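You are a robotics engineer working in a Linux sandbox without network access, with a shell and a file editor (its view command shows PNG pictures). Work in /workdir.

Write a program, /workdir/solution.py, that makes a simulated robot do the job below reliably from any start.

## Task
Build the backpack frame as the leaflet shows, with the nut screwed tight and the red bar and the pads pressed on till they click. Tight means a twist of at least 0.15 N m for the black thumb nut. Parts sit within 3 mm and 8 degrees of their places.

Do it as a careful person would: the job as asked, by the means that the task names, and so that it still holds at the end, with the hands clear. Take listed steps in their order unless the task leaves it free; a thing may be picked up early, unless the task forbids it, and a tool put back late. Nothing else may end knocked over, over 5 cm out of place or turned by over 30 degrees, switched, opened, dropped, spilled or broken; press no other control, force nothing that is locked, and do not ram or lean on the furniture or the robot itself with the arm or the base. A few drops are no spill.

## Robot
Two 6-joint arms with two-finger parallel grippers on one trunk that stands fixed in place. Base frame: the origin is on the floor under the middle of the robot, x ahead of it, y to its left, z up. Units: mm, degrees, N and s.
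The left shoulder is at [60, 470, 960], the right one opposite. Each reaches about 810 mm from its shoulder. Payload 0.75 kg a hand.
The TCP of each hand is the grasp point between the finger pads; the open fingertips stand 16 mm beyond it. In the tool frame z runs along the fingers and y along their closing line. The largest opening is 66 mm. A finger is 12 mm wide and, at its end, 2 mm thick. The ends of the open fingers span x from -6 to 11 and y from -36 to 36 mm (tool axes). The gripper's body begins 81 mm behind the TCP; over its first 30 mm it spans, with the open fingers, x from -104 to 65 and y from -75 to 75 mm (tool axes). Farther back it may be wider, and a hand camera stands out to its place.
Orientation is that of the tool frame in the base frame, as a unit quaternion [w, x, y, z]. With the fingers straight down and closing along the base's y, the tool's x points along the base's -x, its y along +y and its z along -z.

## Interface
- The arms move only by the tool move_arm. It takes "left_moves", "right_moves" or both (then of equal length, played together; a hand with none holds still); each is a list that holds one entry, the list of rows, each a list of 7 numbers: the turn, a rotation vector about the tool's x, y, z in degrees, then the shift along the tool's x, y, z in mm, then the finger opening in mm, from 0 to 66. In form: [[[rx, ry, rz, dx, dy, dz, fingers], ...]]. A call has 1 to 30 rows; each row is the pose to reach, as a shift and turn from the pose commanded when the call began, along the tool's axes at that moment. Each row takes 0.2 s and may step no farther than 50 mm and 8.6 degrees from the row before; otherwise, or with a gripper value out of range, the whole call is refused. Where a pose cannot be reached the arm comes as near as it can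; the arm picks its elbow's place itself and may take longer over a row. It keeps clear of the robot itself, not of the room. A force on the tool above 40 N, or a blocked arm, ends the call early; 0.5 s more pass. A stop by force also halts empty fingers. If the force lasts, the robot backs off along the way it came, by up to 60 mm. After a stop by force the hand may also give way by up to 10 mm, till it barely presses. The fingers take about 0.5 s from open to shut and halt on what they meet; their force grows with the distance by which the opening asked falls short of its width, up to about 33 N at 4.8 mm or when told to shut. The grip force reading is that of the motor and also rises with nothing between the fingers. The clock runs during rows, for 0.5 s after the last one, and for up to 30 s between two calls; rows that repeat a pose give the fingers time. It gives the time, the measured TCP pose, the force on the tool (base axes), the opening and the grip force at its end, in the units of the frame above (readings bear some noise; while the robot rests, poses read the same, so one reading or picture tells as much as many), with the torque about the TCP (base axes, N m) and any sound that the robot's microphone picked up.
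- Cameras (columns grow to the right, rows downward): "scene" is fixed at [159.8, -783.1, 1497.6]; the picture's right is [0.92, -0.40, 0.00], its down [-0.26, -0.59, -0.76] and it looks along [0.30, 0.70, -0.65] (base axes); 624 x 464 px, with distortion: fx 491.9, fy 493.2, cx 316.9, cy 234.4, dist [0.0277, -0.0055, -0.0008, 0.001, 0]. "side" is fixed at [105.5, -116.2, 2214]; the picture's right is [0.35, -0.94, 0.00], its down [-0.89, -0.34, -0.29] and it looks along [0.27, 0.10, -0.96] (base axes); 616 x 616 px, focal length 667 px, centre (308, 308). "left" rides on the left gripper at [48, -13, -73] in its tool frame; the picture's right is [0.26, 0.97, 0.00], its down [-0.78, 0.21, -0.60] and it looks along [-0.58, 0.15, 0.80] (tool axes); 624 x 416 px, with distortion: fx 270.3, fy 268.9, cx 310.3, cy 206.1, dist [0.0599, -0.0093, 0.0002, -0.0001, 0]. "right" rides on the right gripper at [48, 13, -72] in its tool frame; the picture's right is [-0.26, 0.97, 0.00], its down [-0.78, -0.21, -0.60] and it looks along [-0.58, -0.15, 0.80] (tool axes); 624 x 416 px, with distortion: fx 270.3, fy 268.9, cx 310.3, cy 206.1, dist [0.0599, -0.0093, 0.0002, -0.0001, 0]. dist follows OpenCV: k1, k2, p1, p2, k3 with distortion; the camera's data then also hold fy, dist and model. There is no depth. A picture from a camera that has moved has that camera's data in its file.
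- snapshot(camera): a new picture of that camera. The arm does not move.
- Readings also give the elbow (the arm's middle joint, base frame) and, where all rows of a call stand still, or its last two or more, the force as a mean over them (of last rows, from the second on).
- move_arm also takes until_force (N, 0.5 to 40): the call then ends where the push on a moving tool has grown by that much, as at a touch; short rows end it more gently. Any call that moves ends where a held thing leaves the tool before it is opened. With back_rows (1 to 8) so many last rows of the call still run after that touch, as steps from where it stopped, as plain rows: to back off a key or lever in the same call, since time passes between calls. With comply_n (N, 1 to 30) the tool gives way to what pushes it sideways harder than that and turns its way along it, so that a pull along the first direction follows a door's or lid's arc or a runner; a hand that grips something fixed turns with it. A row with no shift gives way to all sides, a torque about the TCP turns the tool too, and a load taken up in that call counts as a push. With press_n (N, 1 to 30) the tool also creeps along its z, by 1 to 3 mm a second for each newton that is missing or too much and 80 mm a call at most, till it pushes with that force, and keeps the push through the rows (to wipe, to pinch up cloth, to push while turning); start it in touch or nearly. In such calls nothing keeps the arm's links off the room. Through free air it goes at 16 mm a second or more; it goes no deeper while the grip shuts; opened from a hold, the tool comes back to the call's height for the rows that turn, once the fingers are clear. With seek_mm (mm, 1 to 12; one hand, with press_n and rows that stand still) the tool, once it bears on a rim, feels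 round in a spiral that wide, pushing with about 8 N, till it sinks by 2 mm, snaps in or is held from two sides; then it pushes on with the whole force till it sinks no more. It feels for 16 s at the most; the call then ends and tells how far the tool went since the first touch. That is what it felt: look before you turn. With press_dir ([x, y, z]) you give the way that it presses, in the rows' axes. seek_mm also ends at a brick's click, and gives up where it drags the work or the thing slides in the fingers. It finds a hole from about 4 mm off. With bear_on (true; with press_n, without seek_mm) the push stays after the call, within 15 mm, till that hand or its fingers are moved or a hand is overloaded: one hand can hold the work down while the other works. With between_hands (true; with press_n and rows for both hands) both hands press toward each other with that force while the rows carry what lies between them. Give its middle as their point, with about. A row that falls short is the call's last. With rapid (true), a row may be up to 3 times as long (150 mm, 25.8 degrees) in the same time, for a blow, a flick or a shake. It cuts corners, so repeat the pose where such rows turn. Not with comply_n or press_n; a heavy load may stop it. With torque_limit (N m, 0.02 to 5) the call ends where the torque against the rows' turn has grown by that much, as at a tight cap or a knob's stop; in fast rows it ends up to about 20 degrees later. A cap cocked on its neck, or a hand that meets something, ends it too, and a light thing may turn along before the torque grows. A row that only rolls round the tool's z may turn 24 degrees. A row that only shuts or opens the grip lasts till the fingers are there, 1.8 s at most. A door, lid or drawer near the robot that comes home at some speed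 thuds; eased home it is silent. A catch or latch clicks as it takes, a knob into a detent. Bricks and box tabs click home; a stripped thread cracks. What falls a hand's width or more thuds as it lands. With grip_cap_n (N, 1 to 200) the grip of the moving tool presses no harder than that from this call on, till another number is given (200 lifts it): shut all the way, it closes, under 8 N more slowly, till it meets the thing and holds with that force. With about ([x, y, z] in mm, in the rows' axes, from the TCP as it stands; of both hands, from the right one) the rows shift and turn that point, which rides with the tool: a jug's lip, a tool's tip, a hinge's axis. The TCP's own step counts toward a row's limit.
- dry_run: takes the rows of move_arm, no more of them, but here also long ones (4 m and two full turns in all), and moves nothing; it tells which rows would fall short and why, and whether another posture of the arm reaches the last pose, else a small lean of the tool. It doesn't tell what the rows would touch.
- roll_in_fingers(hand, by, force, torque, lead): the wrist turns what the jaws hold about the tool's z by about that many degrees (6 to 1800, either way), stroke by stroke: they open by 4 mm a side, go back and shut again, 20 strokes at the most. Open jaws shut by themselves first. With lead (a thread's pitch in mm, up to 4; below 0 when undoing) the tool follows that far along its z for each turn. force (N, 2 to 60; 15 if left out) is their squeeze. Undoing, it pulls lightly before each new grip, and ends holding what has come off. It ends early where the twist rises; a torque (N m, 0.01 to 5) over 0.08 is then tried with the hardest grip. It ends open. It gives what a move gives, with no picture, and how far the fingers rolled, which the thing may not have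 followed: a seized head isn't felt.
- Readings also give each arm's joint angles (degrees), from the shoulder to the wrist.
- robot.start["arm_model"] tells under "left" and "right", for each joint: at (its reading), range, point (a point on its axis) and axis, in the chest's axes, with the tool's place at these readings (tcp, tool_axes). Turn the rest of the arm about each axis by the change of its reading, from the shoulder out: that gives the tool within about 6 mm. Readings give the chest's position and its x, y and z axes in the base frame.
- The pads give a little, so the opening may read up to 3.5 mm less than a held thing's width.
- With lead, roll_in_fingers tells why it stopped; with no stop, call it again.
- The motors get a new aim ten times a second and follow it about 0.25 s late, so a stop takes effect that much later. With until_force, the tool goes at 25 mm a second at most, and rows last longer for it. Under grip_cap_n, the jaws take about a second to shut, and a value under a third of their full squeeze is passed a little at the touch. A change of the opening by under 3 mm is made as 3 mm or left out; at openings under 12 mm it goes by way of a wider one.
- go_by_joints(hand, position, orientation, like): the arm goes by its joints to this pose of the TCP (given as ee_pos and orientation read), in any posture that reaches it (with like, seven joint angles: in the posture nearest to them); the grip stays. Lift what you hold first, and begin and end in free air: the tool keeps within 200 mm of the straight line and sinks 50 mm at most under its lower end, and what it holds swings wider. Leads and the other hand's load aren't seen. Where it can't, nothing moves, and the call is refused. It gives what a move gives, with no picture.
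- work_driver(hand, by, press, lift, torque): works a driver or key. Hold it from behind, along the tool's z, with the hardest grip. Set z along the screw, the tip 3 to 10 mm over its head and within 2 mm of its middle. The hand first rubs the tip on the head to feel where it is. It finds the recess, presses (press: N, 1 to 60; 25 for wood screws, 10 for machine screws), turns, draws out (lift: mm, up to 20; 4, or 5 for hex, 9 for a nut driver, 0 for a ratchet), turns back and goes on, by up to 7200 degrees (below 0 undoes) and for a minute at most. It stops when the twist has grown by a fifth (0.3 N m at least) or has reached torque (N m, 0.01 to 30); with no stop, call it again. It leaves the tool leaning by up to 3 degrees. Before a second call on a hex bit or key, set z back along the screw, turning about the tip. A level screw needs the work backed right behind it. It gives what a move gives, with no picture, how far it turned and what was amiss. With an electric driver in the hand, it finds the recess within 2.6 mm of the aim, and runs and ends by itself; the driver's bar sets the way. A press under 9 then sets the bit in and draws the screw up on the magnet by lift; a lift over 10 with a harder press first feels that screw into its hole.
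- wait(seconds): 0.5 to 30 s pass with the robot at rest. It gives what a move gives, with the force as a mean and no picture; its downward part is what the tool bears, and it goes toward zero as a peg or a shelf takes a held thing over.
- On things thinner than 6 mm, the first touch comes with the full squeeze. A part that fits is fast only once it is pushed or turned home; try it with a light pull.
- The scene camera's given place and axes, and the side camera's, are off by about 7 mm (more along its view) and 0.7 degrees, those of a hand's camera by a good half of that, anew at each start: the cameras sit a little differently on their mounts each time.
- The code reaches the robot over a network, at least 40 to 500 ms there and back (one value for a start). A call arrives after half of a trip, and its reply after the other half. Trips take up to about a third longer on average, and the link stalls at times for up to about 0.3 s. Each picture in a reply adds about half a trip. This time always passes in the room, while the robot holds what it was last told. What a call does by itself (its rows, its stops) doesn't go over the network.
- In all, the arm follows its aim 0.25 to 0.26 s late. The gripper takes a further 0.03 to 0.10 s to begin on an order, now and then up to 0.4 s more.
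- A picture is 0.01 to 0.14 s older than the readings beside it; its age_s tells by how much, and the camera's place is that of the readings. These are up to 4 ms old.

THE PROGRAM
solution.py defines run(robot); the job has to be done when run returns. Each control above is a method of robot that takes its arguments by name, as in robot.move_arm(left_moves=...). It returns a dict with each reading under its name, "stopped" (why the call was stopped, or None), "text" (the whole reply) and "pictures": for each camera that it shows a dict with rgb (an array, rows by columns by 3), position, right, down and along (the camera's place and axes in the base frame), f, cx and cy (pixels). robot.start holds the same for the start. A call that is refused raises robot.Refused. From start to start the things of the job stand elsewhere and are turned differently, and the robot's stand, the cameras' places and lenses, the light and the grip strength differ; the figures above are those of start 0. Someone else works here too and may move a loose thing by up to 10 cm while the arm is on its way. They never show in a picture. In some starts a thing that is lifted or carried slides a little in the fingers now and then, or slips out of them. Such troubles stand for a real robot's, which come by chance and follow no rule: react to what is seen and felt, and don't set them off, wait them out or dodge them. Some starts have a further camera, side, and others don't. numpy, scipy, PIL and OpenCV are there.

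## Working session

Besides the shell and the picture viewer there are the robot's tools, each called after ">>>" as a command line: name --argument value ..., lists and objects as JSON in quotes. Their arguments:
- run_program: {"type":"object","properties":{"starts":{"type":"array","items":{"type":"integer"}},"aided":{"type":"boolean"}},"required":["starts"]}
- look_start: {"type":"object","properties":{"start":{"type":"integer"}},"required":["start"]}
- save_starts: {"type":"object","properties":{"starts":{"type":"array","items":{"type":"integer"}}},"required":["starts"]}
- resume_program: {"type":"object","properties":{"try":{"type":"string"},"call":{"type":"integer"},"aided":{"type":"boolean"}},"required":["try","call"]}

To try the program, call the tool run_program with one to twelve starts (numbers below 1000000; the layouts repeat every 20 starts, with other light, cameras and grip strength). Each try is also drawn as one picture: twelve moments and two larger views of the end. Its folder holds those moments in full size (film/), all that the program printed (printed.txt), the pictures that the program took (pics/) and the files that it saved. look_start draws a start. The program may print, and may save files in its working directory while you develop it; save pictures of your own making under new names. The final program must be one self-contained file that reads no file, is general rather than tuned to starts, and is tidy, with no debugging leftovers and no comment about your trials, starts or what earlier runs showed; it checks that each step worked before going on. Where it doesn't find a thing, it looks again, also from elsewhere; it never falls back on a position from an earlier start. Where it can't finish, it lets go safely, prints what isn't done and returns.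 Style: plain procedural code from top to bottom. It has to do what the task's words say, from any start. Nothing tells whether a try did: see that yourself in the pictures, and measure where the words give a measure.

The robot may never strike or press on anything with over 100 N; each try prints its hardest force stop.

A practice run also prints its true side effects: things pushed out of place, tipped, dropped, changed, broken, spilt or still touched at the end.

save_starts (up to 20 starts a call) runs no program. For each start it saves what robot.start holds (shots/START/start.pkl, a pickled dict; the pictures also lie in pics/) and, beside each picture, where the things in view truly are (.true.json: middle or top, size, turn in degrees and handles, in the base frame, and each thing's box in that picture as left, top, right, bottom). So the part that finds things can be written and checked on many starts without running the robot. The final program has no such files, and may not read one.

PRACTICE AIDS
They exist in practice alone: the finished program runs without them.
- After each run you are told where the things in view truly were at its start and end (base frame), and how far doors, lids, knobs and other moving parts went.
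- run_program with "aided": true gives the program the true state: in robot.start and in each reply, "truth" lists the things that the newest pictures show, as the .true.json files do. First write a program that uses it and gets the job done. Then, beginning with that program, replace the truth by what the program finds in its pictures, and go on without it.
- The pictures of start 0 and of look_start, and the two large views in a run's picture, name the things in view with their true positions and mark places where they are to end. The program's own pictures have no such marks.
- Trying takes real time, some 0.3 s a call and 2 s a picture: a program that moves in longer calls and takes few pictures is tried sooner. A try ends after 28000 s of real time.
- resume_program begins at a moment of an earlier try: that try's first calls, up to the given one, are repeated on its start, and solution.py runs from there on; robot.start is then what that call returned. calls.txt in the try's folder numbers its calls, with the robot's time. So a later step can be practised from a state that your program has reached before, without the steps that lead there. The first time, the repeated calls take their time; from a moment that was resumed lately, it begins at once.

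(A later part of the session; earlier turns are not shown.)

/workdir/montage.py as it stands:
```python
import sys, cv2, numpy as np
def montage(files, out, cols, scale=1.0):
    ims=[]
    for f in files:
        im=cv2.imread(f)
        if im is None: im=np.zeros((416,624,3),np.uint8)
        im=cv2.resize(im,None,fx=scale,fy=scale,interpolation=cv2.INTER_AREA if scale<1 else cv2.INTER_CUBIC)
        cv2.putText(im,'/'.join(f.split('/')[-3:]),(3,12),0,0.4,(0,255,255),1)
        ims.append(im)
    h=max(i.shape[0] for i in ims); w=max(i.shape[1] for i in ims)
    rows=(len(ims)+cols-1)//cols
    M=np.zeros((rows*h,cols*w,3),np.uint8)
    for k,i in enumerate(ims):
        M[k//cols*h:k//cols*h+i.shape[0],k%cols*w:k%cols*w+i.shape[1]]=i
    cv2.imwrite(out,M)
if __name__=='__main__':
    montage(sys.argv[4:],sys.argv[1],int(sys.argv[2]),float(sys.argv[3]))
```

```bash
cd /workdir; python3 - <<'E'
import json,glob,pickle
for s in range(7,20):
    th={}
    for f in glob.glob(f'shots/{s}/pics/*.true.json'):
        for t in json.load(open(f))['things']:
            th[(t['name'],tuple(t.get('centre',[0])))]=t
    d=pickle.load(open(f'shots/{s}/start.pkl','rb'))
    print('==',s,len(d['pictures']),d['left_ee_pos'],d['right_ee_pos'])
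    print('   '+'; '.join(f"{''.join(w[:3] for w in k[0].split()[-2:])} {[int(x) for x in t['centre']]} {int(t['yaw'])}"+(f" t{t['tilt']}" if t['tilt'] not in(0,90) else '') for k,t in sorted(th.items()) if 'yaw' in t))
    for k,t in th.items():
        if set(t)-{'name','centre','size','yaw','tilt','foot_top_z','box'} or 'yaw' not in t: print(t)
E
python3 montage.py v/a.png 2 1.3 runs/002_start9/pics/000_{scene,left,right,side}.png
```

```text
== 7 4 [450.5, 364.6, 995.9] [276.4, -82.6, 1051.5]
   frashe [470, -20, 755] -90; thunut [418, 193, 754] 90; frasta [484, -482, 761] 90; frasta [484, -422, 761] 90; lumpad [350, 208, 759] 0; padboa [470, 255, 748] -90; topbar [535, 215, 756] -90; shopad [306, 375, 749] 45; shopad [398, 303, 757] -90; hippla [530, 300, 758] -90
{'name': 'lining', 'centre': [826.0, 287.0, 759.0], 'corners': [[723.0, 226.0, 752.0], [960.0, 223.0, 745.0], [921.0, 380.0, 748.0], [746.0, 352.0, 757.0]], 'top_z': 812.0, 'own_corners': [[797.0, 348.0, 741.0], [723.0, 226.0, 752.0], [910.0, 283.0, 741.0], [832.0, 406.0, 741.0]], 'lies_open': 0.3, 'box': [142, 222, 276, 309]}
== 8 4 [329.6, 256.4, 1041.9] [349.2, -42.2, 1000.1]
   frashe [570, 80, 755] -90; thunut [518, 293, 754] 90; frasta [545, -338, 761] 78; frasta [558, -279, 761] 78; lumpad [427, 272, 759] 96; padboa [570, 355, 748] -90; topbar [635, 315, 756] -90; shopad [411, 471, 753] 101 t8; shopad [498, 403, 757] -90; staboa [551, -310, 750] -102; hippla [630, 400, 758] -90
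== 9 4 [443.1, 279.3, 998.1] [349.8, -44.3, 990.4]
   frashe [470, 30, 755] -90; thunut [440, 205, 746] -180; frasta [505, -336, 761] 101; frasta [516, -395, 761] 101; lea [757, -33, 873] -91; lumpad [318, 218, 758] 142 t10; padboa [472, 314, 748] -89; topbar [538, 275, 756] -89; shopad [319, 331, 757] 177; shopad [400, 361, 757] -89; staboa [511, -366, 750] -79; hippla [532, 360, 758] -89
== 10 4 [352.3, 325.4, 1044.6] [281.1, -61.1, 1043.5]
   frashe [470, 30, 755] -90; thunut [413, 286, 754] -169; frasta [501, -360, 761] 103; frasta [514, -419, 761] 103; lumpad [330, 254, 759] 74; padboa [470, 305, 748] -90; topbar [547, 244, 756] 95; shopad [306, 343, 755] 174 t11; shopad [398, 353, 757] -90; hippla [530, 350, 758] -90
== 11 4 [332.1, 342.8, 1010.2] [287.9, 14.9, 990.1]
   frashe [470, 80, 755] -90; thunut [454, 333, 754] 166; frasta [475, -302, 761] 96; frasta [481, -362, 761] 96; lumpad [332, 302, 759] -63; padboa [470, 355, 748] -90; topbar [523, 265, 756] 92; shopad [338, 479, 749] -21; shopad [405, 391, 757] 93; hippla [530, 400, 758] -90
== 12 4 [362.4, 206.6, 1051.5] [346.4, -61.6, 1023.0]
   frashe [470, 30, 755] -90; thunut [418, 243, 754] 90; frasta [538, -431, 761] 70; frasta [558, -375, 761] 70; lea [755, -42, 873] -88; lumpad [310, 271, 758] 83 t11; padboa [470, 305, 748] -90; topbar [535, 265, 756] -90; shopad [322, 179, 749] -42; shopad [404, 376, 757] -115; hippla [530, 350, 758] -90
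== 13 4 [375.3, 241.4, 992.5] [280.9, -63.1, 948.0]
   frashe [520, -20, 755] -90; thunut [460, 214, 754] -97; frasta [568, -475, 761] 68; frasta [591, -419, 761] 68; lumpad [376, 181, 759] -100; padboa [520, 255, 748] -90; topbar [584, 185, 756] -73; shopad [393, 350, 756] -73 t13; shopad [448, 303, 757] -90; hippla [580, 300, 758] -90
== 14 4 [436.6, 306.6, 1014.5] [286.7, -30.7, 1054.2]
   frashe [570, 30, 755] -90; thunut [626, 211, 752] 82 t36; frasta [554, -392, 761] 75; frasta [569, -334, 761] 75; lumpad [417, 210, 757] -105 t17; padboa [570, 305, 748] -90; topbar [524, 283, 756] 92; shopad [497, 432, 749] -15; shopad [498, 353, 757] -90; hippla [630, 350, 758] -90
== 15 4 [322.8, 424.9, 1024.2] [351.0, -27.9, 984.6]
   frashe [520, 130, 755] -90; thunut [507, 331, 752] -142 t31; frasta [526, -340, 761] 66; frasta [551, -286, 761] 66; lumpad [407, 381, 759] -1; padboa [528, 427, 748] -91; topbar [592, 386, 756] -91; shopad [377, 467, 757] 163; shopad [456, 476, 757] -91; staboa [538, -314, 750] -114; hippla [588, 471, 758] -91
== 16 4 [402.1, 353.7, 970.4] [344.8, -72.3, 1014.4]
   frashe [470, 30, 755] -90; thunut [476, 219, 754] -75; frasta [504, -430, 761] 83; frasta [511, -371, 761] 83; lea [751, -68, 873] -85; lumpad [370, 244, 759] 17; padboa [470, 305, 748] -90; topbar [535, 265, 756] -90; shopad [303, 368, 755] -62 t13; shopad [398, 353, 757] -90; hippla [530, 350, 758] -90
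== 17 4 [356.1, 217.8, 1022.5] [348.9, -46.8, 1016.0]
   frashe [520, 30, 755] -90; thunut [548, 242, 754] 78; frasta [546, -338, 761] 106; frasta [562, -396, 761] 106; lumpad [373, 404, 759] -168; padboa [524, 331, 748] -92; topbar [587, 289, 756] -92; shopad [382, 183, 749] -178; shopad [454, 382, 757] -92; hippla [585, 374, 758] -92
== 18 4 [355.4, 456.1, 997.8] [352.4, 2.5, 970.7]
   frashe [520, 130, 755] -90; thunut [471, 309, 752] 166 t30; frasta [491, -273, 761] 106; frasta [507, -331, 761] 106; lumpad [382, 297, 756] 171 t8; padboa [520, 405, 748] -90; topbar [585, 365, 756] -90; shopad [385, 453, 757] -90; shopad [448, 453, 757] -90; staboa [499, -303, 750] -74; hippla [580, 450, 758] -90
== 19 4 [364.8, 411.1, 989.4] [287.9, -3.7, 1006.0]
   frashe [520, 80, 755] -90; thunut [468, 293, 754] 90; frasta [546, -305, 761] 110; frasta [567, -361, 761] 110; lumpad [400, 308, 759] 0; padboa [520, 355, 748] -90; topbar [585, 315, 756] -90; shopad [394, 484, 749] 12; shopad [448, 403, 757] -90; hippla [580, 400, 758] -90
```

View /workdir/v/a.png

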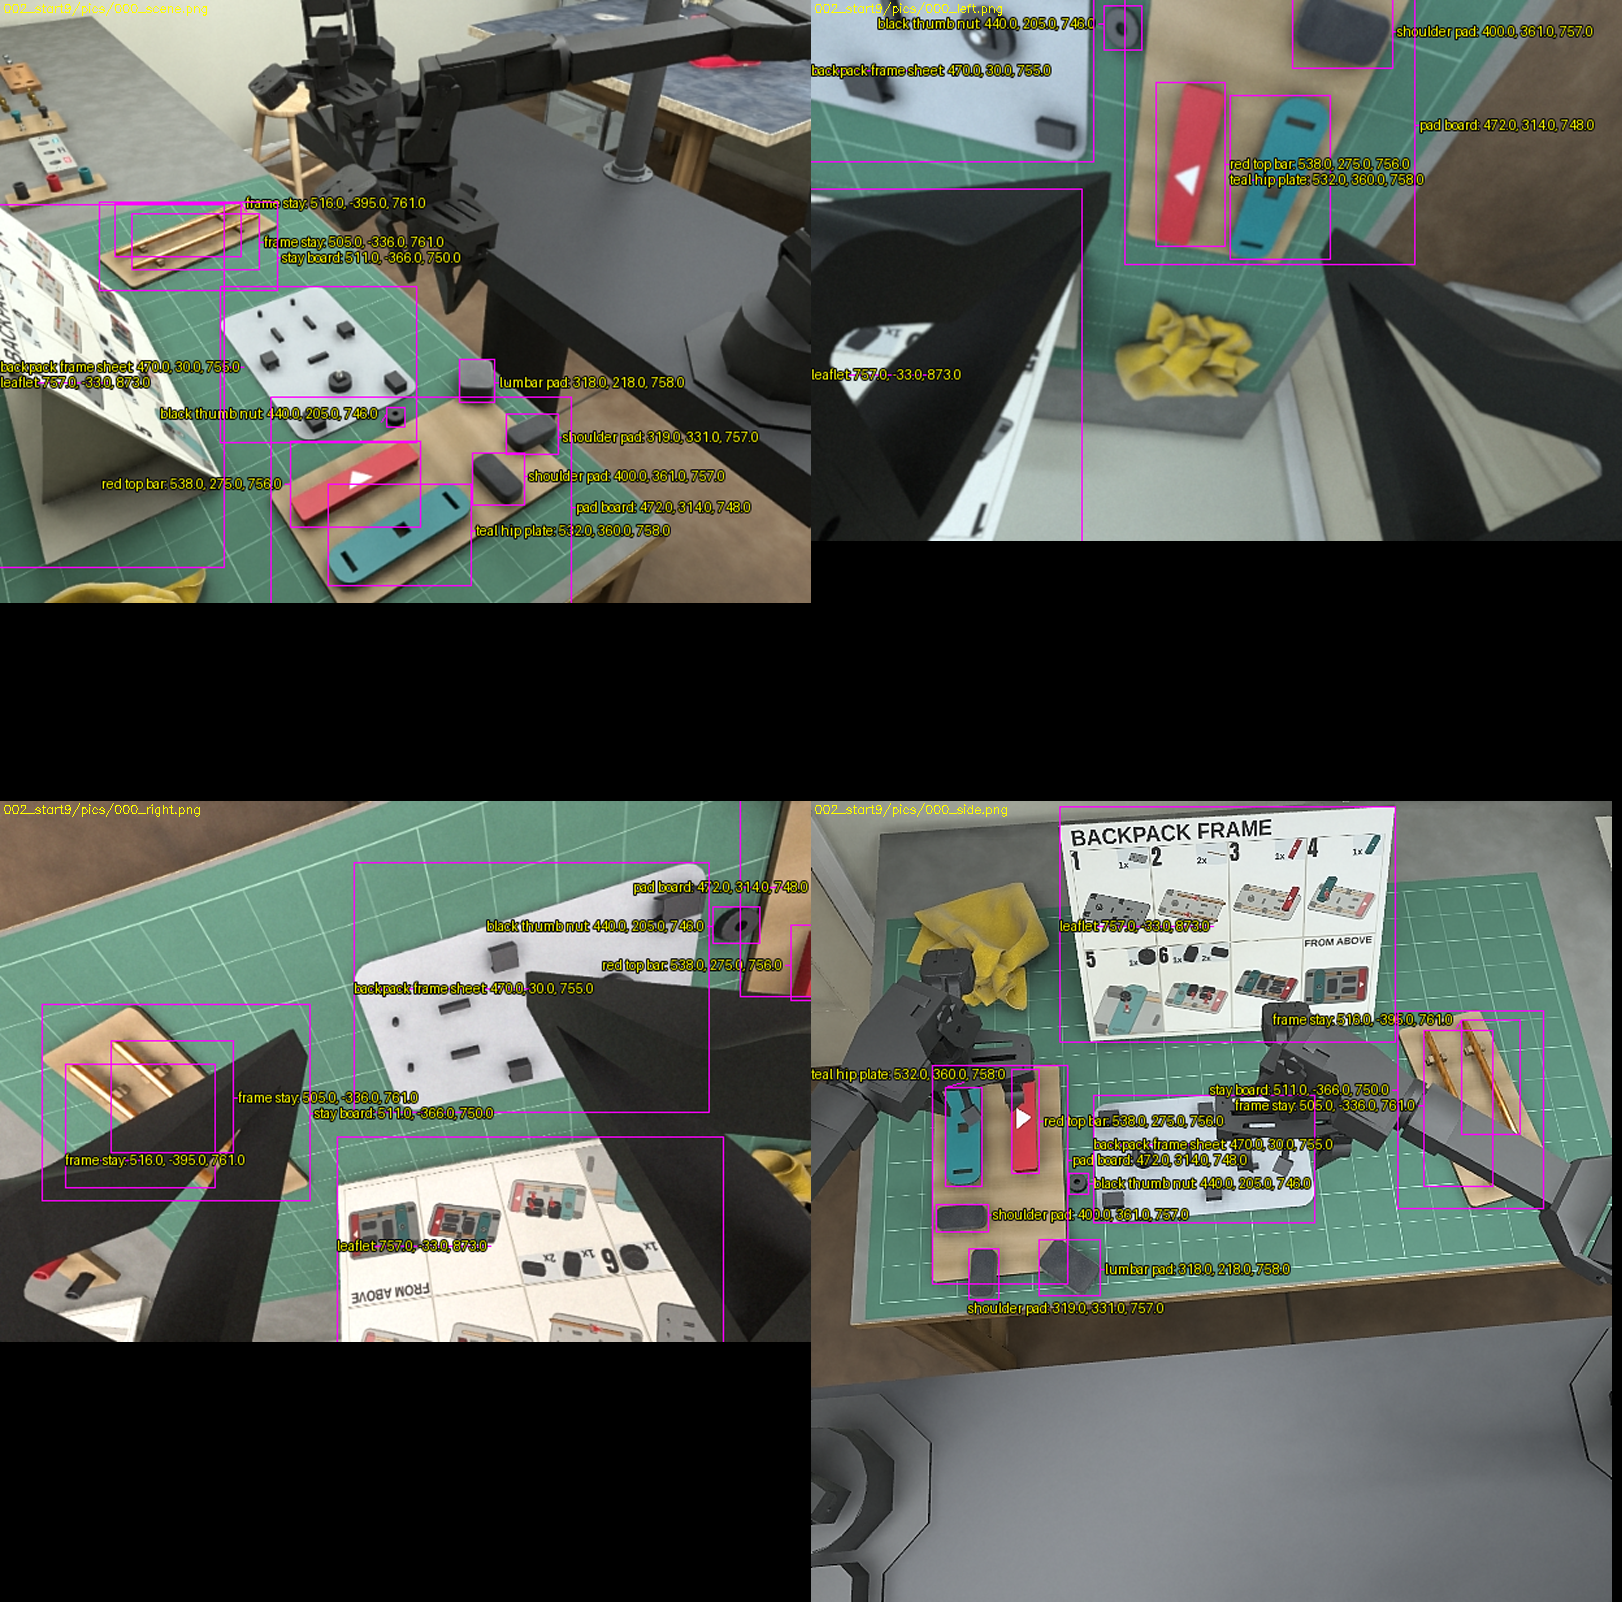

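```bash
cd /workdir; cat > explore_lib.py <<'E'
import numpy as np, pickle, cv2
from scipy.spatial.transform import Rotation as Rot
LOG=[]
def quatR(q): return Rot.from_quat([q[1],q[2],q[3],q[0]]).as_matrix()
def down(yaw=0,pitch=0,roll=0):
    return Rot.from_euler('z',yaw,degrees=True).as_matrix()@np.diag([-1.,1,-1])@Rot.from_euler('yx',[pitch,roll],degrees=True).as_matrix()
CMD={}
def init(robot):
    for h in ('left','right'):
        CMD[h]=[np.array(robot.start[h+'_ee_pos']),quatR(robot.start[h+'_orientation']),66.]
def log(r,tag):
    LOG.append((tag,{k:v for k,v in r.items()},{h:[np.copy(x) for x in CMD[h]] for h in CMD}))
def rows_to(h,p,R,g,n):
    p0,R0,g0=CMD[h]
    d=R0.T@(np.array(p,float)-p0); rv=Rot.from_matrix(R0.T@R).as_rotvec(degrees=True)
    return [[*(rv*k/n),*(d*k/n),g] for k in range(1,n+1)]
def need(h,p,R,step=35):
    p0,R0,g0=CMD[h]
    return max(1,int(np.ceil(max(np.linalg.norm(np.array(p)-p0)/step,np.degrees(Rot.from_matrix(R0.T@R).magnitude())/7))))
def go(robot,tag='',hold=0,step=35,kw={},**t):
    n=max(need(h,v[0],v[1],step) for h,v in t.items())
    a={}
    for h,v in t.items():
        g=v[2] if len(v)>2 else CMD[h][2]
        rows=rows_to(h,v[0],v[1],g,n); rows+= [rows[-1]]*hold
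        a[h+'_moves']=[[[float(x) for x in r] for r in rows]]
        CMD[h]=[np.array(v[0],float),v[1],g]
    r=robot.move_arm(**a,**kw); log(r,tag)
    for h in t:
        e=np.array(r[h+'_ee_pos'])-CMD[h][0]; er=Rot.from_matrix(quatR(r[h+'_orientation'])@CMD[h][1].T).as_rotvec(degrees=True)
        print(tag,h,'t',r['t'],'err',e.round(1),er.round(1),'F',r[h+'_force'],'w',r[h+'_gripper_width'],r['stopped'],list(r.get('pictures',{})))
    return r
def snap(robot,c,tag=''):
    r=robot.snapshot(camera=c); log(r,'snap_'+c+'_'+tag); return r
def save(): pickle.dump(LOG,open('log.pkl','wb'))
E
cat explore_lib.py > solution.py; cat >> solution.py <<'E'
def run(robot):
    init(robot)
    r=go(robot,'a',right=([420,-60,900],down(0)),left=([420,330,900],down(0)))
    print(r['text']); print(r.keys())
    r=snap(robot,'right'); print(r['text']); print(r.keys()); print(r.get('truth'))
    snap(robot,'left')
    go(robot,'b',right=([480,30,850],down(0)),left=([520,330,850],down(0)));snap(robot,'right');snap(robot,'left')
    go(robot,'b',right=([500,30,850],down(0,-25)),left=([400,330,820],down(0)));snap(robot,'right');snap(robot,'left')
    go(robot,'b',right=([520,-70,820],down(90)));snap(robot,'right')
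    go(robot,'b',right=([520,30,810],down(90)));snap(robot,'right')
    go(robot,'b',right=([460,-30,790],down(90)));snap(robot,'right')
    go(robot,'b',right=([460,90,800],down(90)));snap(robot,'right')
    go(robot,'b',right=([500,110,800],down(0)));snap(robot,'right')
    go(robot,'b',right=([500,-60,790],down(0)));snap(robot,'right')
    go(robot,'b',right=([560,-60,900],down(0)));snap(robot,'right')
    go(robot,'leaf',right=([650,-130,960],down(0,-20),66),left=([650,130,960],down(0,-20),66));snap(robot,'right');snap(robot,'left')
    go(robot,'b',right=([520,-400,850],down(0)),left=([520,200,900],down(0)));snap(robot,'right')
    go(robot,'b',right=([540,-400,850],down(0),0),left=([520,110,830],down(-90),0));snap(robot,'right');snap(robot,'left')
    save()
E
```

```text
(no output)
```

>>> run_program --starts '[0]' --aided true

```text
start 0: the program ran to its end; ended at 30 s after 31 calls; force stops 0; side effects: none; picture: runs/003_start0/film.png
truly, at the start (base frame, mm): frame stay middle [585.0, -385.0, 761.0], turned 66.0 degrees; frame stay middle [560.0, -440.0, 761.0], turned 66.0 degrees; teal hip plate middle [591.0, 372.0, 758.0], turned -94.0 degrees; red top bar middle [591.0, 287.0, 756.0], turned -94.0 degrees; black thumb nut middle [480.0, 293.0, 754.0], turned 68.0 degrees; shoulder pad middle [460.0, 384.0, 757.0], turned -94.0 degrees; shoulder pad middle [374.0, 395.0, 756.0], turned 106.0 degrees; lumbar pad middle [387.0, 297.0, 759.0], turned -14.0 degrees; pad board middle [528.0, 331.0, 748.0], turned -94.0 degrees; backpack frame sheet middle [520.0, 30.0, 755.0], turned -90.0 degrees
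truly, at the end (base frame, mm): frame stay middle [585.0, -385.0, 761.0], turned 66.0 degrees; frame stay middle [560.0, -440.0, 761.0], turned 66.0 degrees; teal hip plate middle [591.0, 372.0, 758.0], turned -94.0 degrees; red top bar middle [591.0, 287.0, 756.0], turned -94.0 degrees; black thumb nut middle [480.0, 293.0, 754.0], turned 68.0 degrees; shoulder pad middle [460.0, 384.0, 757.0], turned -94.0 degrees; shoulder pad middle [374.0, 395.0, 756.0], turned 106.0 degrees; lumbar pad middle [387.0, 297.0, 759.0], turned -14.0 degrees; backpack frame sheet middle [520.0, 30.0, 755.0], turned -90.0 degrees; pad board middle [528.0, 331.0, 748.0], turned -94.0 degrees; leaflet middle [846.0, 12.0, 873.0], turned -87.0 degrees; stay board middle [572.0, -414.0, 750.0], turned -114.0 degrees
.0], 'size': [66.0, 32.0, 18.0], 'yaw': -94.0, 'tilt': 0, 'foot_top_z': [748.0, 766.0]}, {'name': 'shoulder pad', 'centre': [374.0, 395.0, 756.0], 'size': [66.0, 32.0, 18.0], 'yaw': 106.0, 'tilt': 19, 'foot_top_z': [739.0, 774.0]}, {'name': 'lumbar pad', 'centre': [387.0, 297.0, 759.0], 'size': [46.0, 74.0, 22.0], 'yaw': -14.0, 'tilt': 0, 'foot_top_z': [748.0, 770.0]}, {'name': 'pad board', 'centre': [528.0, 331.0, 748.0], 'size': [180.0, 310.0, 16.0], 'yaw': -94.0, 'tilt': 0, 'foot_top_z': [740.0, 756.0]}, {'name': 'backpack frame sheet', 'centre': [520.0, 30.0, 755.0], 'size': [300.0, 180.0, 31.0], 'yaw': -90.0, 'tilt': 0, 'foot_top_z': [740.0, 771.0]}, {'name': 'stay board', 'centre': [572.0, -414.0, 750.0], 'size': [130.0, 290.0, 20.0], 'yaw': -114.0, 'tilt': 0, 'foot_top_z': [740.0, 760.0]}, {'name': 'leaflet', 'centre': [846.0, 12.0, 873.0], 'size': [420.0, 193.0, 265.0], 'yaw': -87.0, 'tilt': 0, 'foot_top_z': [740.0, 1005.0]}]
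b right t 4.4 err [-32.3 -49.6  28.2] [ 0.3  0.3 -0.2] F [-4.1, -3.6, 0.5] w 65.9 None []
b left t 4.4 err [-53.   -0.6  26.2] [ 0.1  0.2 -0.2] F [-8.6, 2.1, -0.6] w 65.9 None []
b right t 7.2 err [-34.4 -50.3  11.9] [-0.5  1.6 -0.2] F [9.7, 12.6, -2.4] w 65.9 None []
b left t 7.2 err [-48.6   0.2  23.6] [ 0.5  0.6 -0.1] F [6.0, -3.7, -1.6] w 65.9 None []
b right t 12.1 err [-35.3 -47.9  27.7] [ 0.7  0.2 -0.2] F [-8.7, -7.3, -0.3] w 65.9 None []
b right t 14.0 err [-34.9 -75.1  31.4] [0.7 0.4 0.2] F [-4.2, -3.3, 1.8] w 65.9 None []
b right t 16.2 err [-36.1 -76.2  18.9] [-0.3  1.3 -0.2] F [8.0, 9.0, -3.2] w 65.9 None []
b right t 18.4 err [-35.  -81.5  29.9] [0.4 0.4 0.2] F [-3.3, -4.2, 2.1] w 65.9 None []
b right t 20.2 err [ -74.7 -104.6   12.7] [ 0.3  1.1 82.7] F [4.8, 5.7, -4.5] w 65.9 None []
b right t 21.9 err [-72.3  63.9  23.6] [ 0.3  1.1 82.5] F [0.0, -0.3, -3.5] w 65.9 None []
b right t 23.4 err [-130.4   66.9  -70.9] [ 0.6 -0.4 82.5] F [0.0, 0.7, 0.8] w 65.9 None []
leaf right t 25.1 err [-218.8  138.8 -126.4] [-13.5  15.2  81.7] F [-0.7, -2.0, 1.7] w 65.9 None []
leaf left t 25.1 err [-277.1  182.2  -99.8] [-0.1 18.3 -0. ] F [-5.4, 3.2, 0.1] w 65.9 None []
b right t 27.3 err [-82.5 404.1 -16.4] [ 0.6 -1.4 82.5] F [-0.7, -1.0, 1.1] w 65.9 None []
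b left t 27.3 err [-157.5  115.9  -45.1] [0.3 0.  0. ] F [6.3, -3.6, -3.7] w 65.9 None []
b right t 29.2 err [-102.3  404.2  -16.2] [ 0.6 -1.4 82.5] F [-1.3, -1.9, 1.6] w 0.0 None []
b left t 29.2 err [-161.4  188.5   12.1] [ 0.5  0.2 69.7] F [-5.4, 3.3, 2.0] w 0.0 None []
```

```bash
cd /workdir; ls runs/003_start0 runs/003_start0/pics | head -30; cut -c1-400 runs/003_start0/printed.txt | head -70; cat runs/003_start0/calls.txt | cut -c1-250| head -20
```

```text
runs/003_start0:
calls.txt
film
film.png
log.pkl
pics
printed.txt
solution.py

runs/003_start0/pics:
000_left.json
000_left.png
000_right.json
000_right.png
000_scene.json
000_scene.png
000_side.json
000_side.png
002_right.json
002_right.png
003_left.json
003_left.png
005_right.json
005_right.png
006_left.json
006_left.png
009_right.json
009_right.png
010_left.json
010_left.png
a right t 1.9 err [-0.4 -0.6  6.2] [ 0.6  0.  -0.5] F [0.9, 0.9, 3.9] w 65.9 None []
a left t 1.9 err [ 1.3 -0.8  4.6] [-0.1 -0.3 -0.2] F [1.2, -0.4, 3.5] w 65.9 None []
t: 1.9
left_ee_pos: [421.3, 329.2, 904.6]
left_orientation: [0.003, 0.002, 1.0, -0.001]
left_force: [1.2, -0.4, 3.5]
left_wrist_torque: [0.03, 0.11, -0.01]
left_gripper_width: 65.9
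left_gripper_force: 0.0
left_joint angles: [21.3, 11.8, 0.0, 105.4, -0.1, 62.5, 21.1]
left_elbow: [171.2, 426.9, 1242.0]
right_ee_pos: [419.6, -60.6, 906.2]
right_orientation: [0.0, 0.004, 1.0, 0.005]
right_force: [0.9, 0.9, 3.9]
right_wrist_torque: [-0.17, 0.06, 0.0]
right_gripper_width: 65.9
right_gripper_force: 0.0
right_joint angles: [48.6, 42.2, 0.0, 54.7, 0.4, 82.7, 48.9]
right_elbow: [223.0, -286.1, 1142.1]
left joints allow a turn about the tool's z of: [190.0, -150.0]
right joints allow a turn about the tool's z of: [120.0, -220.0]
chest position: [0.1, 0.2, 960.0]
chest axes: [[1.0, 0.0, 0.0], [0.0, 1.0, 0.0], [0.0, 0.0, 1.0]]
dict_keys(['stopped', 'text', 't', 'left_ee_pos', 'left_orientation', 'left_force', 'left_wrist_torque', 'left_gripper_width', 'left_gripper_force', 'left_joint angles', 'left_elbow', 'right_ee_pos', 'right_orientation', 'right_force', 'right_wrist_torque', 'right_gripper_width', 'right_gripper_force', 'right_joint angles', 'right_elbow', "left joints allow a turn about the tool's z of", "right jo
taken
dict_keys(['stopped', 'text', 'taken', 'truth', 'pictures'])
[{'name': 'frame stay', 'centre': [585.0, -385.0, 761.0], 'size': [10.0, 10.0, 250.0], 'yaw': 66.0, 'tilt': 90, 'foot_top_z': [755.0, 767.0]}, {'name': 'frame stay', 'centre': [560.0, -440.0, 761.0], 'size': [10.0, 10.0, 250.0], 'yaw': 66.0, 'tilt': 90, 'foot_top_z': [755.0, 767.0]}, {'name': 'teal hip plate', 'centre': [591.0, 372.0, 758.0], 'size': [48.0, 170.0, 5.0], 'yaw': -94.0, 'tilt': 0, 'f
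b right t 4.4 err [-32.3 -49.6  28.2] [ 0.3  0.3 -0.2] F [-4.1, -3.6, 0.5] w 65.9 None []
b left t 4.4 err [-53.   -0.6  26.2] [ 0.1  0.2 -0.2] F [-8.6, 2.1, -0.6] w 65.9 None []
b right t 7.2 err [-34.4 -50.3  11.9] [-0.5  1.6 -0.2] F [9.7, 12.6, -2.4] w 65.9 None []
b left t 7.2 err [-48.6   0.2  23.6] [ 0.5  0.6 -0.1] F [6.0, -3.7, -1.6] w 65.9 None []
b right t 12.1 err [-35.3 -47.9  27.7] [ 0.7  0.2 -0.2] F [-8.7, -7.3, -0.3] w 65.9 None []
b right t 14.0 err [-34.9 -75.1  31.4] [0.7 0.4 0.2] F [-4.2, -3.3, 1.8] w 65.9 None []
b right t 16.2 err [-36.1 -76.2  18.9] [-0.3  1.3 -0.2] F [8.0, 9.0, -3.2] w 65.9 None []
b right t 18.4 err [-35.  -81.5  29.9] [0.4 0.4 0.2] F [-3.3, -4.2, 2.1] w 65.9 None []
b right t 20.2 err [ -74.7 -104.6   12.7] [ 0.3  1.1 82.7] F [4.8, 5.7, -4.5] w 65.9 None []
b right t 21.9 err [-72.3  63.9  23.6] [ 0.3  1.1 82.5] F [0.0, -0.3, -3.5] w 65.9 None []
b right t 23.4 err [-130.4   66.9  -70.9] [ 0.6 -0.4 82.5] F [0.0, 0.7, 0.8] w 65.9 None []
leaf right t 25.1 err [-218.8  138.8 -126.4] [-13.5  15.2  81.7] F [-0.7, -2.0, 1.7] w 65.9 None []
leaf left t 25.1 err [-277.1  182.2  -99.8] [-0.1 18.3 -0. ] F [-5.4, 3.2, 0.1] w 65.9 None []
b right t 27.3 err [-82.5 404.1 -16.4] [ 0.6 -1.4 82.5] F [-0.7, -1.0, 1.1] w 65.9 None []
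b left t 27.3 err [-157.5  115.9  -45.1] [0.3 0.  0. ] F [6.3, -3.6, -3.7] w 65.9 None []
b right t 29.2 err [-102.3  404.2  -16.2] [ 0.6 -1.4 82.5] F [-1.3, -1.9, 1.6] w 0.0 None []
b left t 29.2 err [-161.4  188.5   12.1] [ 0.5  0.2 69.7] F [-5.4, 3.3, 2.0] w 0.0 None []
1 1.9 s move_arm
2 2.3 s snapshot
3 2.9 s snapshot
4 4.4 s move_arm
5 4.8 s snapshot
6 5.4 s snapshot
7 7.2 s move_arm
8 7.6 s snapshot
9 8.2 s snapshot
10 12.1 s move_arm
11 12.4 s snapshot
12 14.0 s move_arm
13 14.4 s snapshot
14 16.2 s move_arm
15 16.6 s snapshot
16 18.4 s move_arm
17 18.8 s snapshot
18 20.2 s move_arm
19 20.6 s snapshot
20 21.9 s move_arm
```

```bash
cd /workdir; python3 - <<'E'
import pickle
L=pickle.load(open('runs/003_start0/log.pkl','rb'))
for tag,r,c in L:
    if 'snap' in tag: continue
    print(tag,r['right_ee_pos'],c['right'][0],r['right_joint angles'], [l for l in r['text'].split('\n') if not l.startswith(('left_','right_','chest','t:'))])
print([k for k in L[0][1]])
print(L[1][1]['pictures']['right'].keys())
E
```

```text
a [419.6, -60.6, 906.2] [420. -60. 900.] [48.6, 42.2, 0.0, 54.7, 0.4, 82.7, 48.9] ["left joints allow a turn about the tool's z of: [190.0, -150.0]", "right joints allow a turn about the tool's z of: [120.0, -220.0]"]
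b [447.7, -19.6, 878.2] [480.  30. 850.] [49.1, 66.0, 0.0, 14.5, 0.5, 99.6, 49.4] ['right hand out of reach, approached as far as the arm can: row 2 (row 2: joint 2 at its end (1 is at the shoulder); short by 5.0 mm and 0.0 degrees)', "left joints allow a turn about the tool's z of: [190.0, -150.0]", "right joints allow a turn about the tool's z of: [120.0, -220.0]"]
b [465.6, -20.3, 861.9] [500.  30. 850.] [54.2, 48.8, 0.0, 54.2, -21.2, 64.9, 61.2] ["left joints allow a turn about the tool's z of: [200.0, -150.0]", "right joints allow a turn about the tool's z of: [110.0, -230.0]"]
b [484.7, -117.9, 847.7] [520. -70. 820.] [39.4, 47.1, 0.0, 57.1, 0.7, 75.7, -50.6] ["right joints allow a turn about the tool's z of: [220.0, -120.0]"]
b [485.1, -45.1, 841.4] [520.  30. 810.] [44.7, 69.8, 0.0, 13.8, 0.8, 96.2, -45.4] ['right hand out of reach, approached as far as the arm can: row 3 (row 3: joint 2 at its end (1 is at the shoulder); short by 28.0 mm and 0.0 degrees)', "right joints allow a turn about the tool's z of: [220.0, -130.0]"]
b [423.9, -106.2, 808.9] [460. -30. 790.] [44.7, 43.0, 0.0, 72.7, 0.8, 65.5, -45.6] ["right joints allow a turn about the tool's z of: [220.0, -130.0]"]
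b [425.0, 8.5, 829.9] [460.  90. 800.] [52.5, 70.7, 0.0, 14.2, 0.5, 95.0, -37.6] ['right hand out of reach, approached as far as the arm can: row 4 (row 4: joint 2 at its end (1 is at the shoulder); short by 6.0 mm and 0.0 degrees)', "right joints allow a turn about the tool's z of: [210.0, -130.0]"]
b [425.3, 5.4, 812.7] [500. 110. 800.] [52.3, 71.6, 0.0, 15.6, 0.4, 93.8, -30.4] ['right hand out of reach, approached as far as the arm can: row 2 (row 2: joint 2 at its end (1 is at the shoulder); short by 5.0 mm and 6.0 degrees)', "right joints allow a turn about the tool's z of: [200.0, -140.0]"]
b [427.7, 3.9, 813.6] [500. -60. 790.] [52.1, 71.4, 0.0, 15.9, 0.5, 93.7, -30.4] ['right hand out of reach, approached as far as the arm can: row 1 (row 1: joint 2 at its end (1 is at the shoulder); short by 32.0 mm and 0.0 degrees)', "right joints allow a turn about the tool's z of: [200.0, -140.0]"]
b [429.6, 6.9, 829.1] [560. -60. 900.] [52.1, 71.2, 0.0, 13.4, 0.5, 95.0, -30.4] ['right hand out of reach, approached as far as the arm can: row 1 (row 1: joint 2 at its end (1 is at the shoulder); short by 28.0 mm and 0.0 degrees)', "right joints allow a turn about the tool's z of: [200.0, -140.0]"]
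leaf [431.2, 8.8, 833.6] [ 650. -130.  960.] [52.1, 70.9, 0.0, 13.1, 0.5, 94.7, -30.4] ['right hand out of reach, approached as far as the arm can: row 1 (row 1: joint 2 at its end (1 is at the shoulder); short by 10.0 mm and 1.0 degrees)', "left joints allow a turn about the tool's z of: [200.0, -140.0]", "right joints allow a turn about the tool's z of: [200.0, -140.0]"]
b [437.5, 4.1, 833.6] [ 520. -400.  850.] [51.4, 71.0, 0.0, 13.0, 0.4, 94.7, -31.0] ['right hand out of reach, approached as far as the arm can: row 1 (row 1: joint 2 at its end (1 is at the shoulder); short by 23.0 mm and 2.0 degrees)', "left joints allow a turn about the tool's z of: [200.0, -140.0]", "right joints allow a turn about the tool's z of: [200.0, -140.0]"]
b [437.7, 4.2, 833.8] [ 540. -400.  850.] [51.4, 71.3, 0.0, 12.3, 0.3, 95.1, -31.0] ['right hand out of reach, approached as far as the arm can: row 3 (row 3: joint 2 at its end (1 is at the shoulder); short by 4.0 mm and 0.0 degrees)', "left joints allow a turn about the tool's z of: [180.0, -160.0]", "right joints allow a turn about the tool's z of: [200.0, -140.0]"]
['stopped', 'text', 't', 'left_ee_pos', 'left_orientation', 'left_force', 'left_wrist_torque', 'left_gripper_width', 'left_gripper_force', 'left_joint angles', 'left_elbow', 'right_ee_pos', 'right_orientation', 'right_force', 'right_wrist_torque', 'right_gripper_width', 'right_gripper_force', 'right_joint angles', 'right_elbow', "left joints allow a turn about the tool's z of", "right joints allow a turn about the tool's z of", 'chest position', 'chest axes', 'truth', 'pictures']
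dict_keys(['position', 'right', 'down', 'along', 'f', 'cx', 'cy', 'fy', 'dist', 'model', 'age_s', 'rgb'])
```

```bash
cd /workdir; cat > kin.py <<'E'
import numpy as np
from scipy.spatial.transform import Rotation as Rot
def quatR(q): return Rot.from_quat([q[1],q[2],q[3],q[0]]).as_matrix()
def rv(v): return Rot.from_rotvec(v,degrees=True).as_matrix()
SH={'left':np.array([60,470,960.]),'right':np.array([60,-470,960.])}
L1=np.hypot(300,60); A1=np.degrees(np.arctan2(60,300)); L2=300.; L3=200.
def ik(h,p,R):
    w=np.array(p)-L3*R[:,2]-SH[h]
    az=np.degrees(np.arctan2(w[1],w[0])); r=np.hypot(w[0],w[1]); d=np.hypot(r,w[2])
    c=(d*d-L1*L1-L2*L2)/(2*L1*L2)
    if c>1: return None
    bend=np.degrees(np.arccos(c))
    a=np.degrees(np.arctan2(r,w[2]))-np.degrees(np.arctan2(L2*np.sin(np.radians(bend)),L1+L2*c))
    F=rv([0,0,az])@rv([0,a+bend,0])   # z along forearm
    M=F.T@R
    e=Rot.from_matrix(M).as_euler('ZYZ',degrees=True)
    return np.array([az,a-A1,bend+A1,e[0],e[1],e[2]])
def fk(h,q):
    F=rv([0,0,q[0]]); a=q[1]+A1
    E=SH[h]+F@rv([0,a,0])@[0,0,L1]
    F2=F@rv([0,q[1]+q[2],0]); W=E+F2@[0,0,L2]
    R=F2@rv([0,0,q[3]])@rv([0,q[4],0])@rv([0,0,q[5]])
    return W+L3*R[:,2],R
if __name__=='__main__':
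    import pickle
    L=pickle.load(open('runs/003_start0/log.pkl','rb'))
    for tag,r,c in L:
        if 'snap' in tag: continue
        for h in ('left','right'):
            q=ik(h,r[h+'_ee_pos'],quatR(r[h+'_orientation']))
            print(h,None if q is None else q.round(1),r[h+'_joint angles'])
E
python3 kin.py | head -16; python3 montage.py v/a.png 2 1.5 runs/003_start0/pics/{005_right,011_right,015_right,031_left}.png; ls runs/003_start0/pics/*.png | xargs -n1 basename | tr '\n' ' '
```

```text
left [-21.3  11.7 105.5   0.   62.5 -21.1] [21.3, 11.8, 0.0, 105.4, -0.1, 62.5, 21.1]
right [48.6 42.1 54.9  0.4 82.6 49. ] [48.6, 42.2, 0.0, 54.7, 0.4, 82.7, 48.9]
left [-19.1  21.6  96.3   0.   62.3 -18.9] [19.1, 21.7, 0.0, 96.3, 0.0, 62.3, 18.9]
right [ 49.1  66.2  13.8   0.5 100.   49.4] [49.1, 66.0, 0.0, 14.5, 0.5, 99.6, 49.4]
left [-25.7   8.8 123.9   0.2  48.  -25.8] [25.7, 9.0, 0.0, 123.8, -0.1, 47.9, 25.7]
right [ 54.2  48.7  54.4 -21.3  64.8  61.4] [54.2, 48.8, 0.0, 54.2, -21.2, 64.9, 61.2]
left [-25.7   8.7 124.2   0.2  47.8 -25.8] [25.7, 8.8, 0.0, 124.1, -0.1, 47.8, 25.7]
right [ 39.4  46.8  57.4   0.7  75.5 -50.6] [39.4, 47.1, 0.0, 57.1, 0.7, 75.7, -50.6]
left [-25.7   8.7 124.3   0.2  47.8 -25.8] [25.7, 8.8, 0.0, 124.2, -0.1, 47.8, 25.7]
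right [ 44.7  69.5  14.2   0.8  96.  -45.4] [44.7, 69.8, 0.0, 13.8, 0.8, 96.2, -45.4]
left [-25.8   8.6 124.3   0.2  47.8 -25.8] [25.7, 8.7, 0.0, 124.2, -0.1, 47.8, 25.7]
right [ 44.7  42.9  72.8   0.8  65.5 -45.4] [44.7, 43.0, 0.0, 72.7, 0.8, 65.5, -45.6]
left [-25.8   8.6 124.4   0.3  47.6 -25.9] [25.7, 8.7, 0.0, 124.2, -0.1, 47.8, 25.7]
right [ 52.5  70.2  15.1   0.6  94.6 -37.6] [52.5, 70.7, 0.0, 14.2, 0.5, 95.0, -37.6]
left [-25.8   8.6 124.4   0.3  47.7 -25.9] [25.7, 8.7, 0.0, 124.3, -0.1, 47.7, 25.7]
right [ 52.3  70.9  16.9   0.4  93.1 -30.4] [52.3, 71.6, 0.0, 15.6, 0.4, 93.8, -30.4]
000_left.png 000_right.png 000_scene.png 000_side.png 002_right.png 003_left.png 005_right.png 006_left.png 009_right.png 010_left.png 013_right.png 015_right.png 017_right.png 020_right.png 022_right.png 024_right.png 026_right.png 029_right.png 030_left.png 032_right.png 035_right.png 036_left.png [ WARN:0@0.026] global loadsave.cpp:275 findDecoder imread_('runs/003_start0/pics/011_right.png'): can't open/read file: check file path/integrity
[ WARN:0@0.039] global loadsave.cpp:275 findDecoder imread_('runs/003_start0/pics/031_left.png'): can't open/read file: check file path/integrity
```

View /workdir/v/a.png

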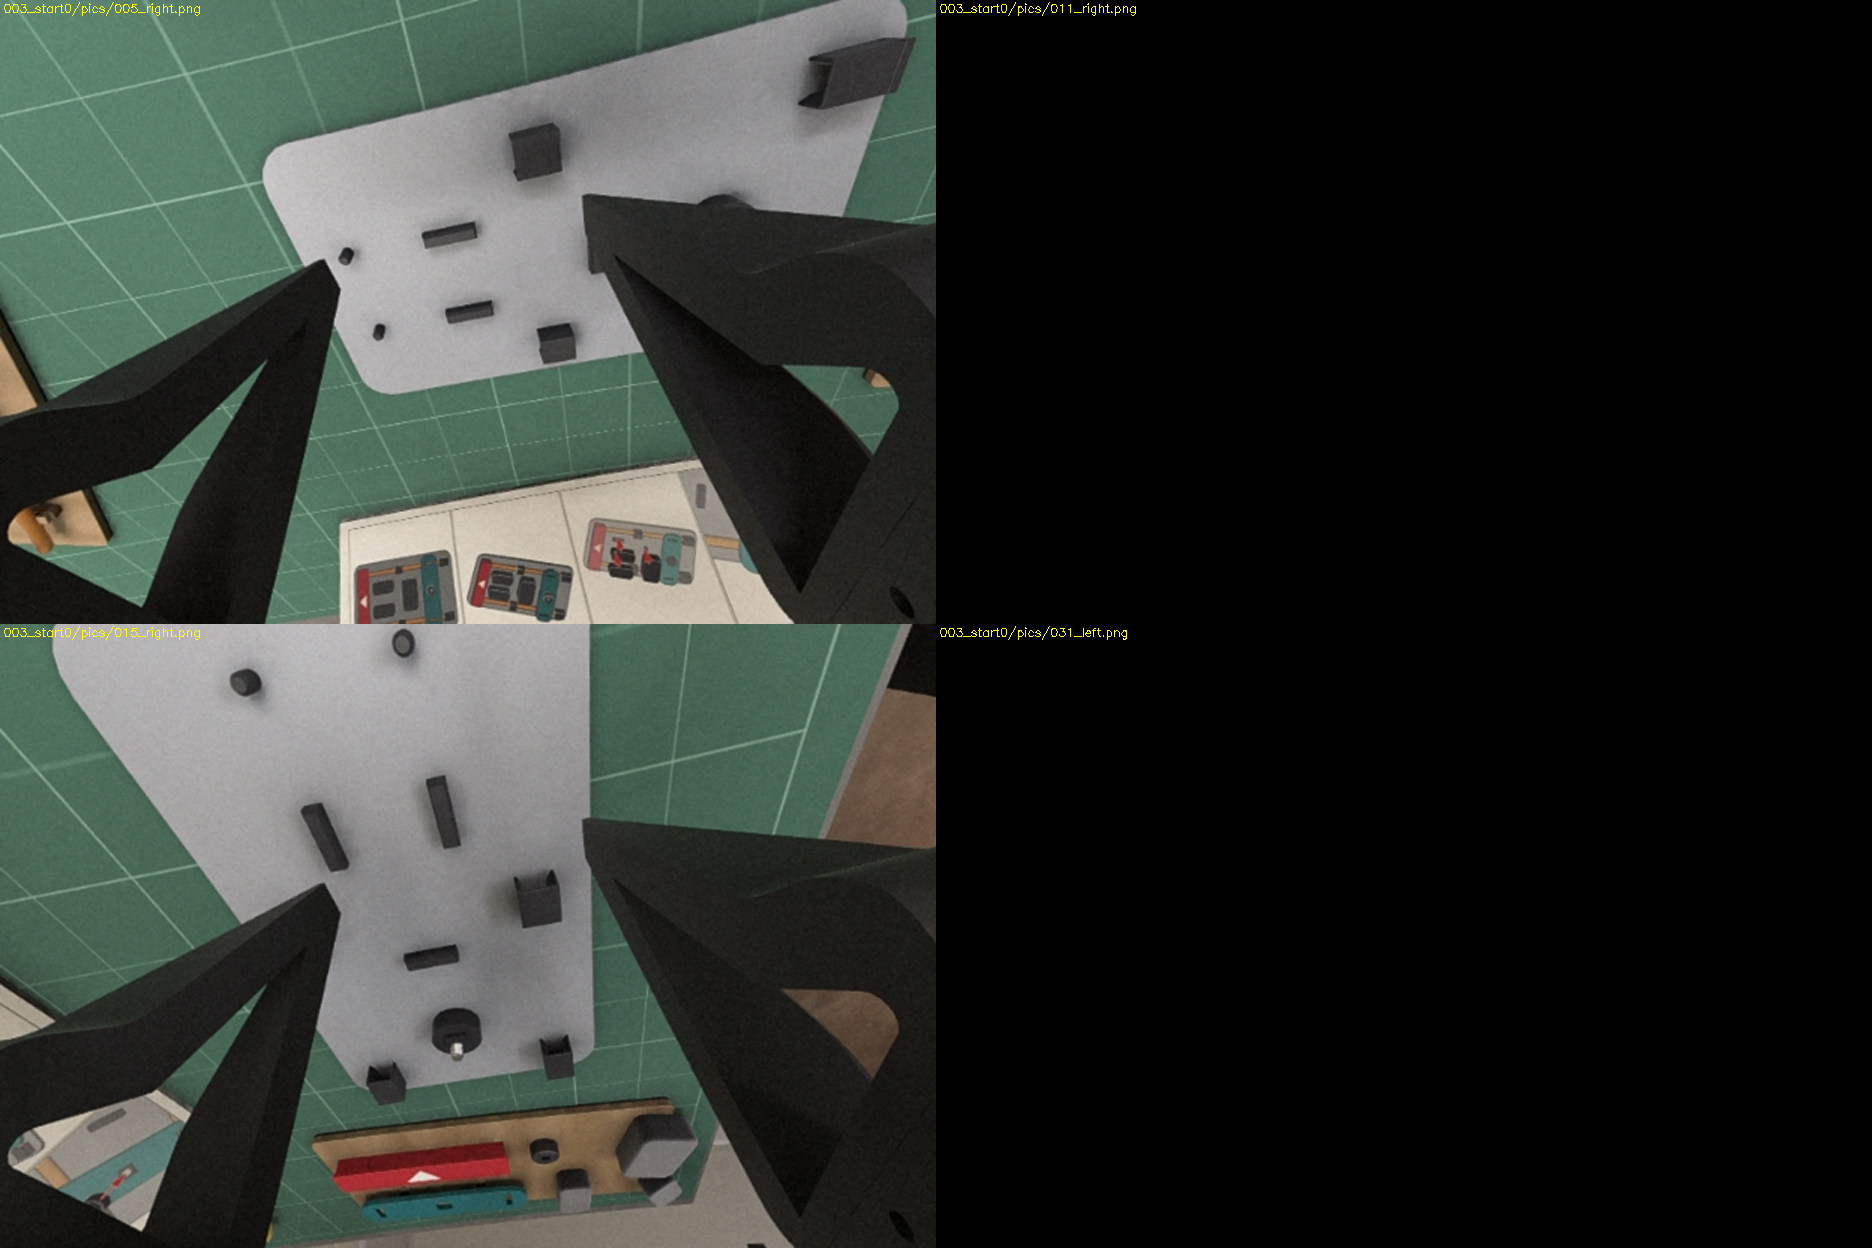

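```bash
cd /workdir; cat kin.py | sed '/^if __name__/,$d' > explore_lib.py; cat >> explore_lib.py <<'E'
import pickle, cv2
LOG=[]
def down(yaw=0,lean=0,az=None):
    az=yaw if az is None else az
    a=np.radians(az)
    return rv(lean*np.array([np.sin(a),-np.cos(a),0]))@rv([0,0,yaw])@np.diag([-1.,1,-1])
def ok(h,p,R,m=0):
    q=ik(h,p,R)
    return q is not None and q[1]<68-m and q[2]>20 and abs(q[5])<170 and q[4]<122
CMD={}
def init(robot):
    for h in ('left','right'):
        CMD[h]=[np.array(robot.start[h+'_ee_pos']),quatR(robot.start[h+'_orientation']),66.]
def log(r,tag):
    LOG.append((tag,{k:v for k,v in r.items()},{h:[np.copy(x) for x in CMD[h]] for h in CMD}))
def rows_to(h,p,R,g,n,wrist=True):
    p0,R0,g0=CMD[h]
    r=Rot.from_matrix(R0.T@R).as_rotvec(degrees=True)
    L=L3 if wrist else 0
    w0=p0-L*R0[:,2]; w1=np.array(p,float)-L*R[:,2]
    out=[]
    for k in range(1,n+1):
        Rk=R0@rv(r*k/n); pk=w0+(w1-w0)*k/n+L*Rk[:,2]
        out.append([*(r*k/n),*(R0.T@(pk-p0)),g])
    return out
def need(h,p,R,step=35):
    p0,R0,g0=CMD[h]
    return max(1,int(np.ceil(max(np.linalg.norm(np.array(p)-p0)/step,np.degrees(Rot.from_matrix(R0.T@R).magnitude())/6.5))))
def go(robot,tag='',hold=0,step=30,kw={},wrist=True,quiet=False,**t):
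    n=min(30-hold,max(need(h,v[0],v[1],step) for h,v in t.items()))
    a={}
    for h,v in t.items():
        if not ok(h,v[0],v[1]): print('UNREACHABLE',h,v[0],ik(h,v[0],v[1])); return
    for h,v in t.items():
        g=v[2] if len(v)>2 else CMD[h][2]
        rows=rows_to(h,v[0],v[1],g,n,wrist); rows+= [rows[-1]]*hold
        a[h+'_moves']=[[[float(x) for x in r] for r in rows]]
        CMD[h]=[np.array(v[0],float),v[1],g]
    r=robot.move_arm(**a,**kw); log(r,tag)
    for h in t:
        e=np.array(r[h+'_ee_pos'])-CMD[h][0]; er=Rot.from_matrix(quatR(r[h+'_orientation'])@CMD[h][1].T).as_rotvec(degrees=True)
        if not quiet: print(tag,h,'t',r['t'],'err',e.round(1),er.round(1),'F',r[h+'_force'],'w',r[h+'_gripper_width'],r['stopped'],extra(r))
    return r
def extra(r): return [l for l in r['text'].split('\n') if not l.startswith(('left_','right_','chest','t:','left joints','right joints'))]
def snap(robot,c,tag=''):
    r=robot.snapshot(camera=c); log(r,'snap_'+c+'_'+tag); return r
def save(): pickle.dump(LOG,open('log.pkl','wb'))
E
cat > plan1.py <<'E'
X,Y=470,30
RV=[([X-40,Y-90,900],down(20,5)),([X,Y-40,850],down(60,15)),([X,Y-130,800],down(90,0)),([X-62,Y-60,785],down(90,10)),([X-62,Y-30,790],down(90,30)),([X-62,Y+60,790],down(90,35)),
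    ([X+62,Y-50,790],down(90,35)),([X,Y+20,795],down(60,40)),([X-10,Y-60,785],down(0,10)),([X-10,Y-125,780],down(0,0)),([X+30,Y-125,790],down(0,20,45)),([X+20,Y-80,800],down(180,15,45)),([X+20,Y-80,860],down(120,15,45)),([X-60,Y-200,860],down(0,0)),
    ([440,-390,860],down(0)),([440,-390,790],down(0)),([500,-470,800],down(90)),([500,-400,800],down(90,10)),([400,-300,950],down(0))]
LV=[([X-40,Y+110,900],down(-20,5)),([X,Y+60,850],down(-60,15)),([X,Y+110,795],down(-90,0)),([X-20,Y+90,795],down(0,10,-30)),([X-60,Y+130,790],down(0,0)),([X-70,Y,790],down(0,25,-40)),([X,Y+20,795],down(-90,30,-60)),([X+10,Y+100,800],down(-170,10,-45)),
    ([X+30,Y+60,860],down(-120,20,-45)),([X+110,Y+60,900],down(0,35,-20)),([X+110,Y-40,900],down(0,55,-30)),([X+130,Y+20,980],down(0,45,-20)),([X+100,Y-70,980],down(0,60,-35)),
    ([X,Y+250,900],down(0)),([X+20,Y+280,800],down(0)),([X-80,Y+290,800],down(0)),([X-160,Y+270,800],down(0)),([X-70,Y+290,800],down(-90)),([X+60,Y+290,800],down(-90)),([X+60,Y+270,800],down(90))]
E
cat explore_lib.py plan1.py > t.py; cat >> t.py <<'E'
for h,V in(('right',RV),('left',LV)):
    for p,R in V: 
        if not ok(h,p,R): print(h,p,ik(h,p,R))
E
python3 t.py
```

```text
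(no output)
```

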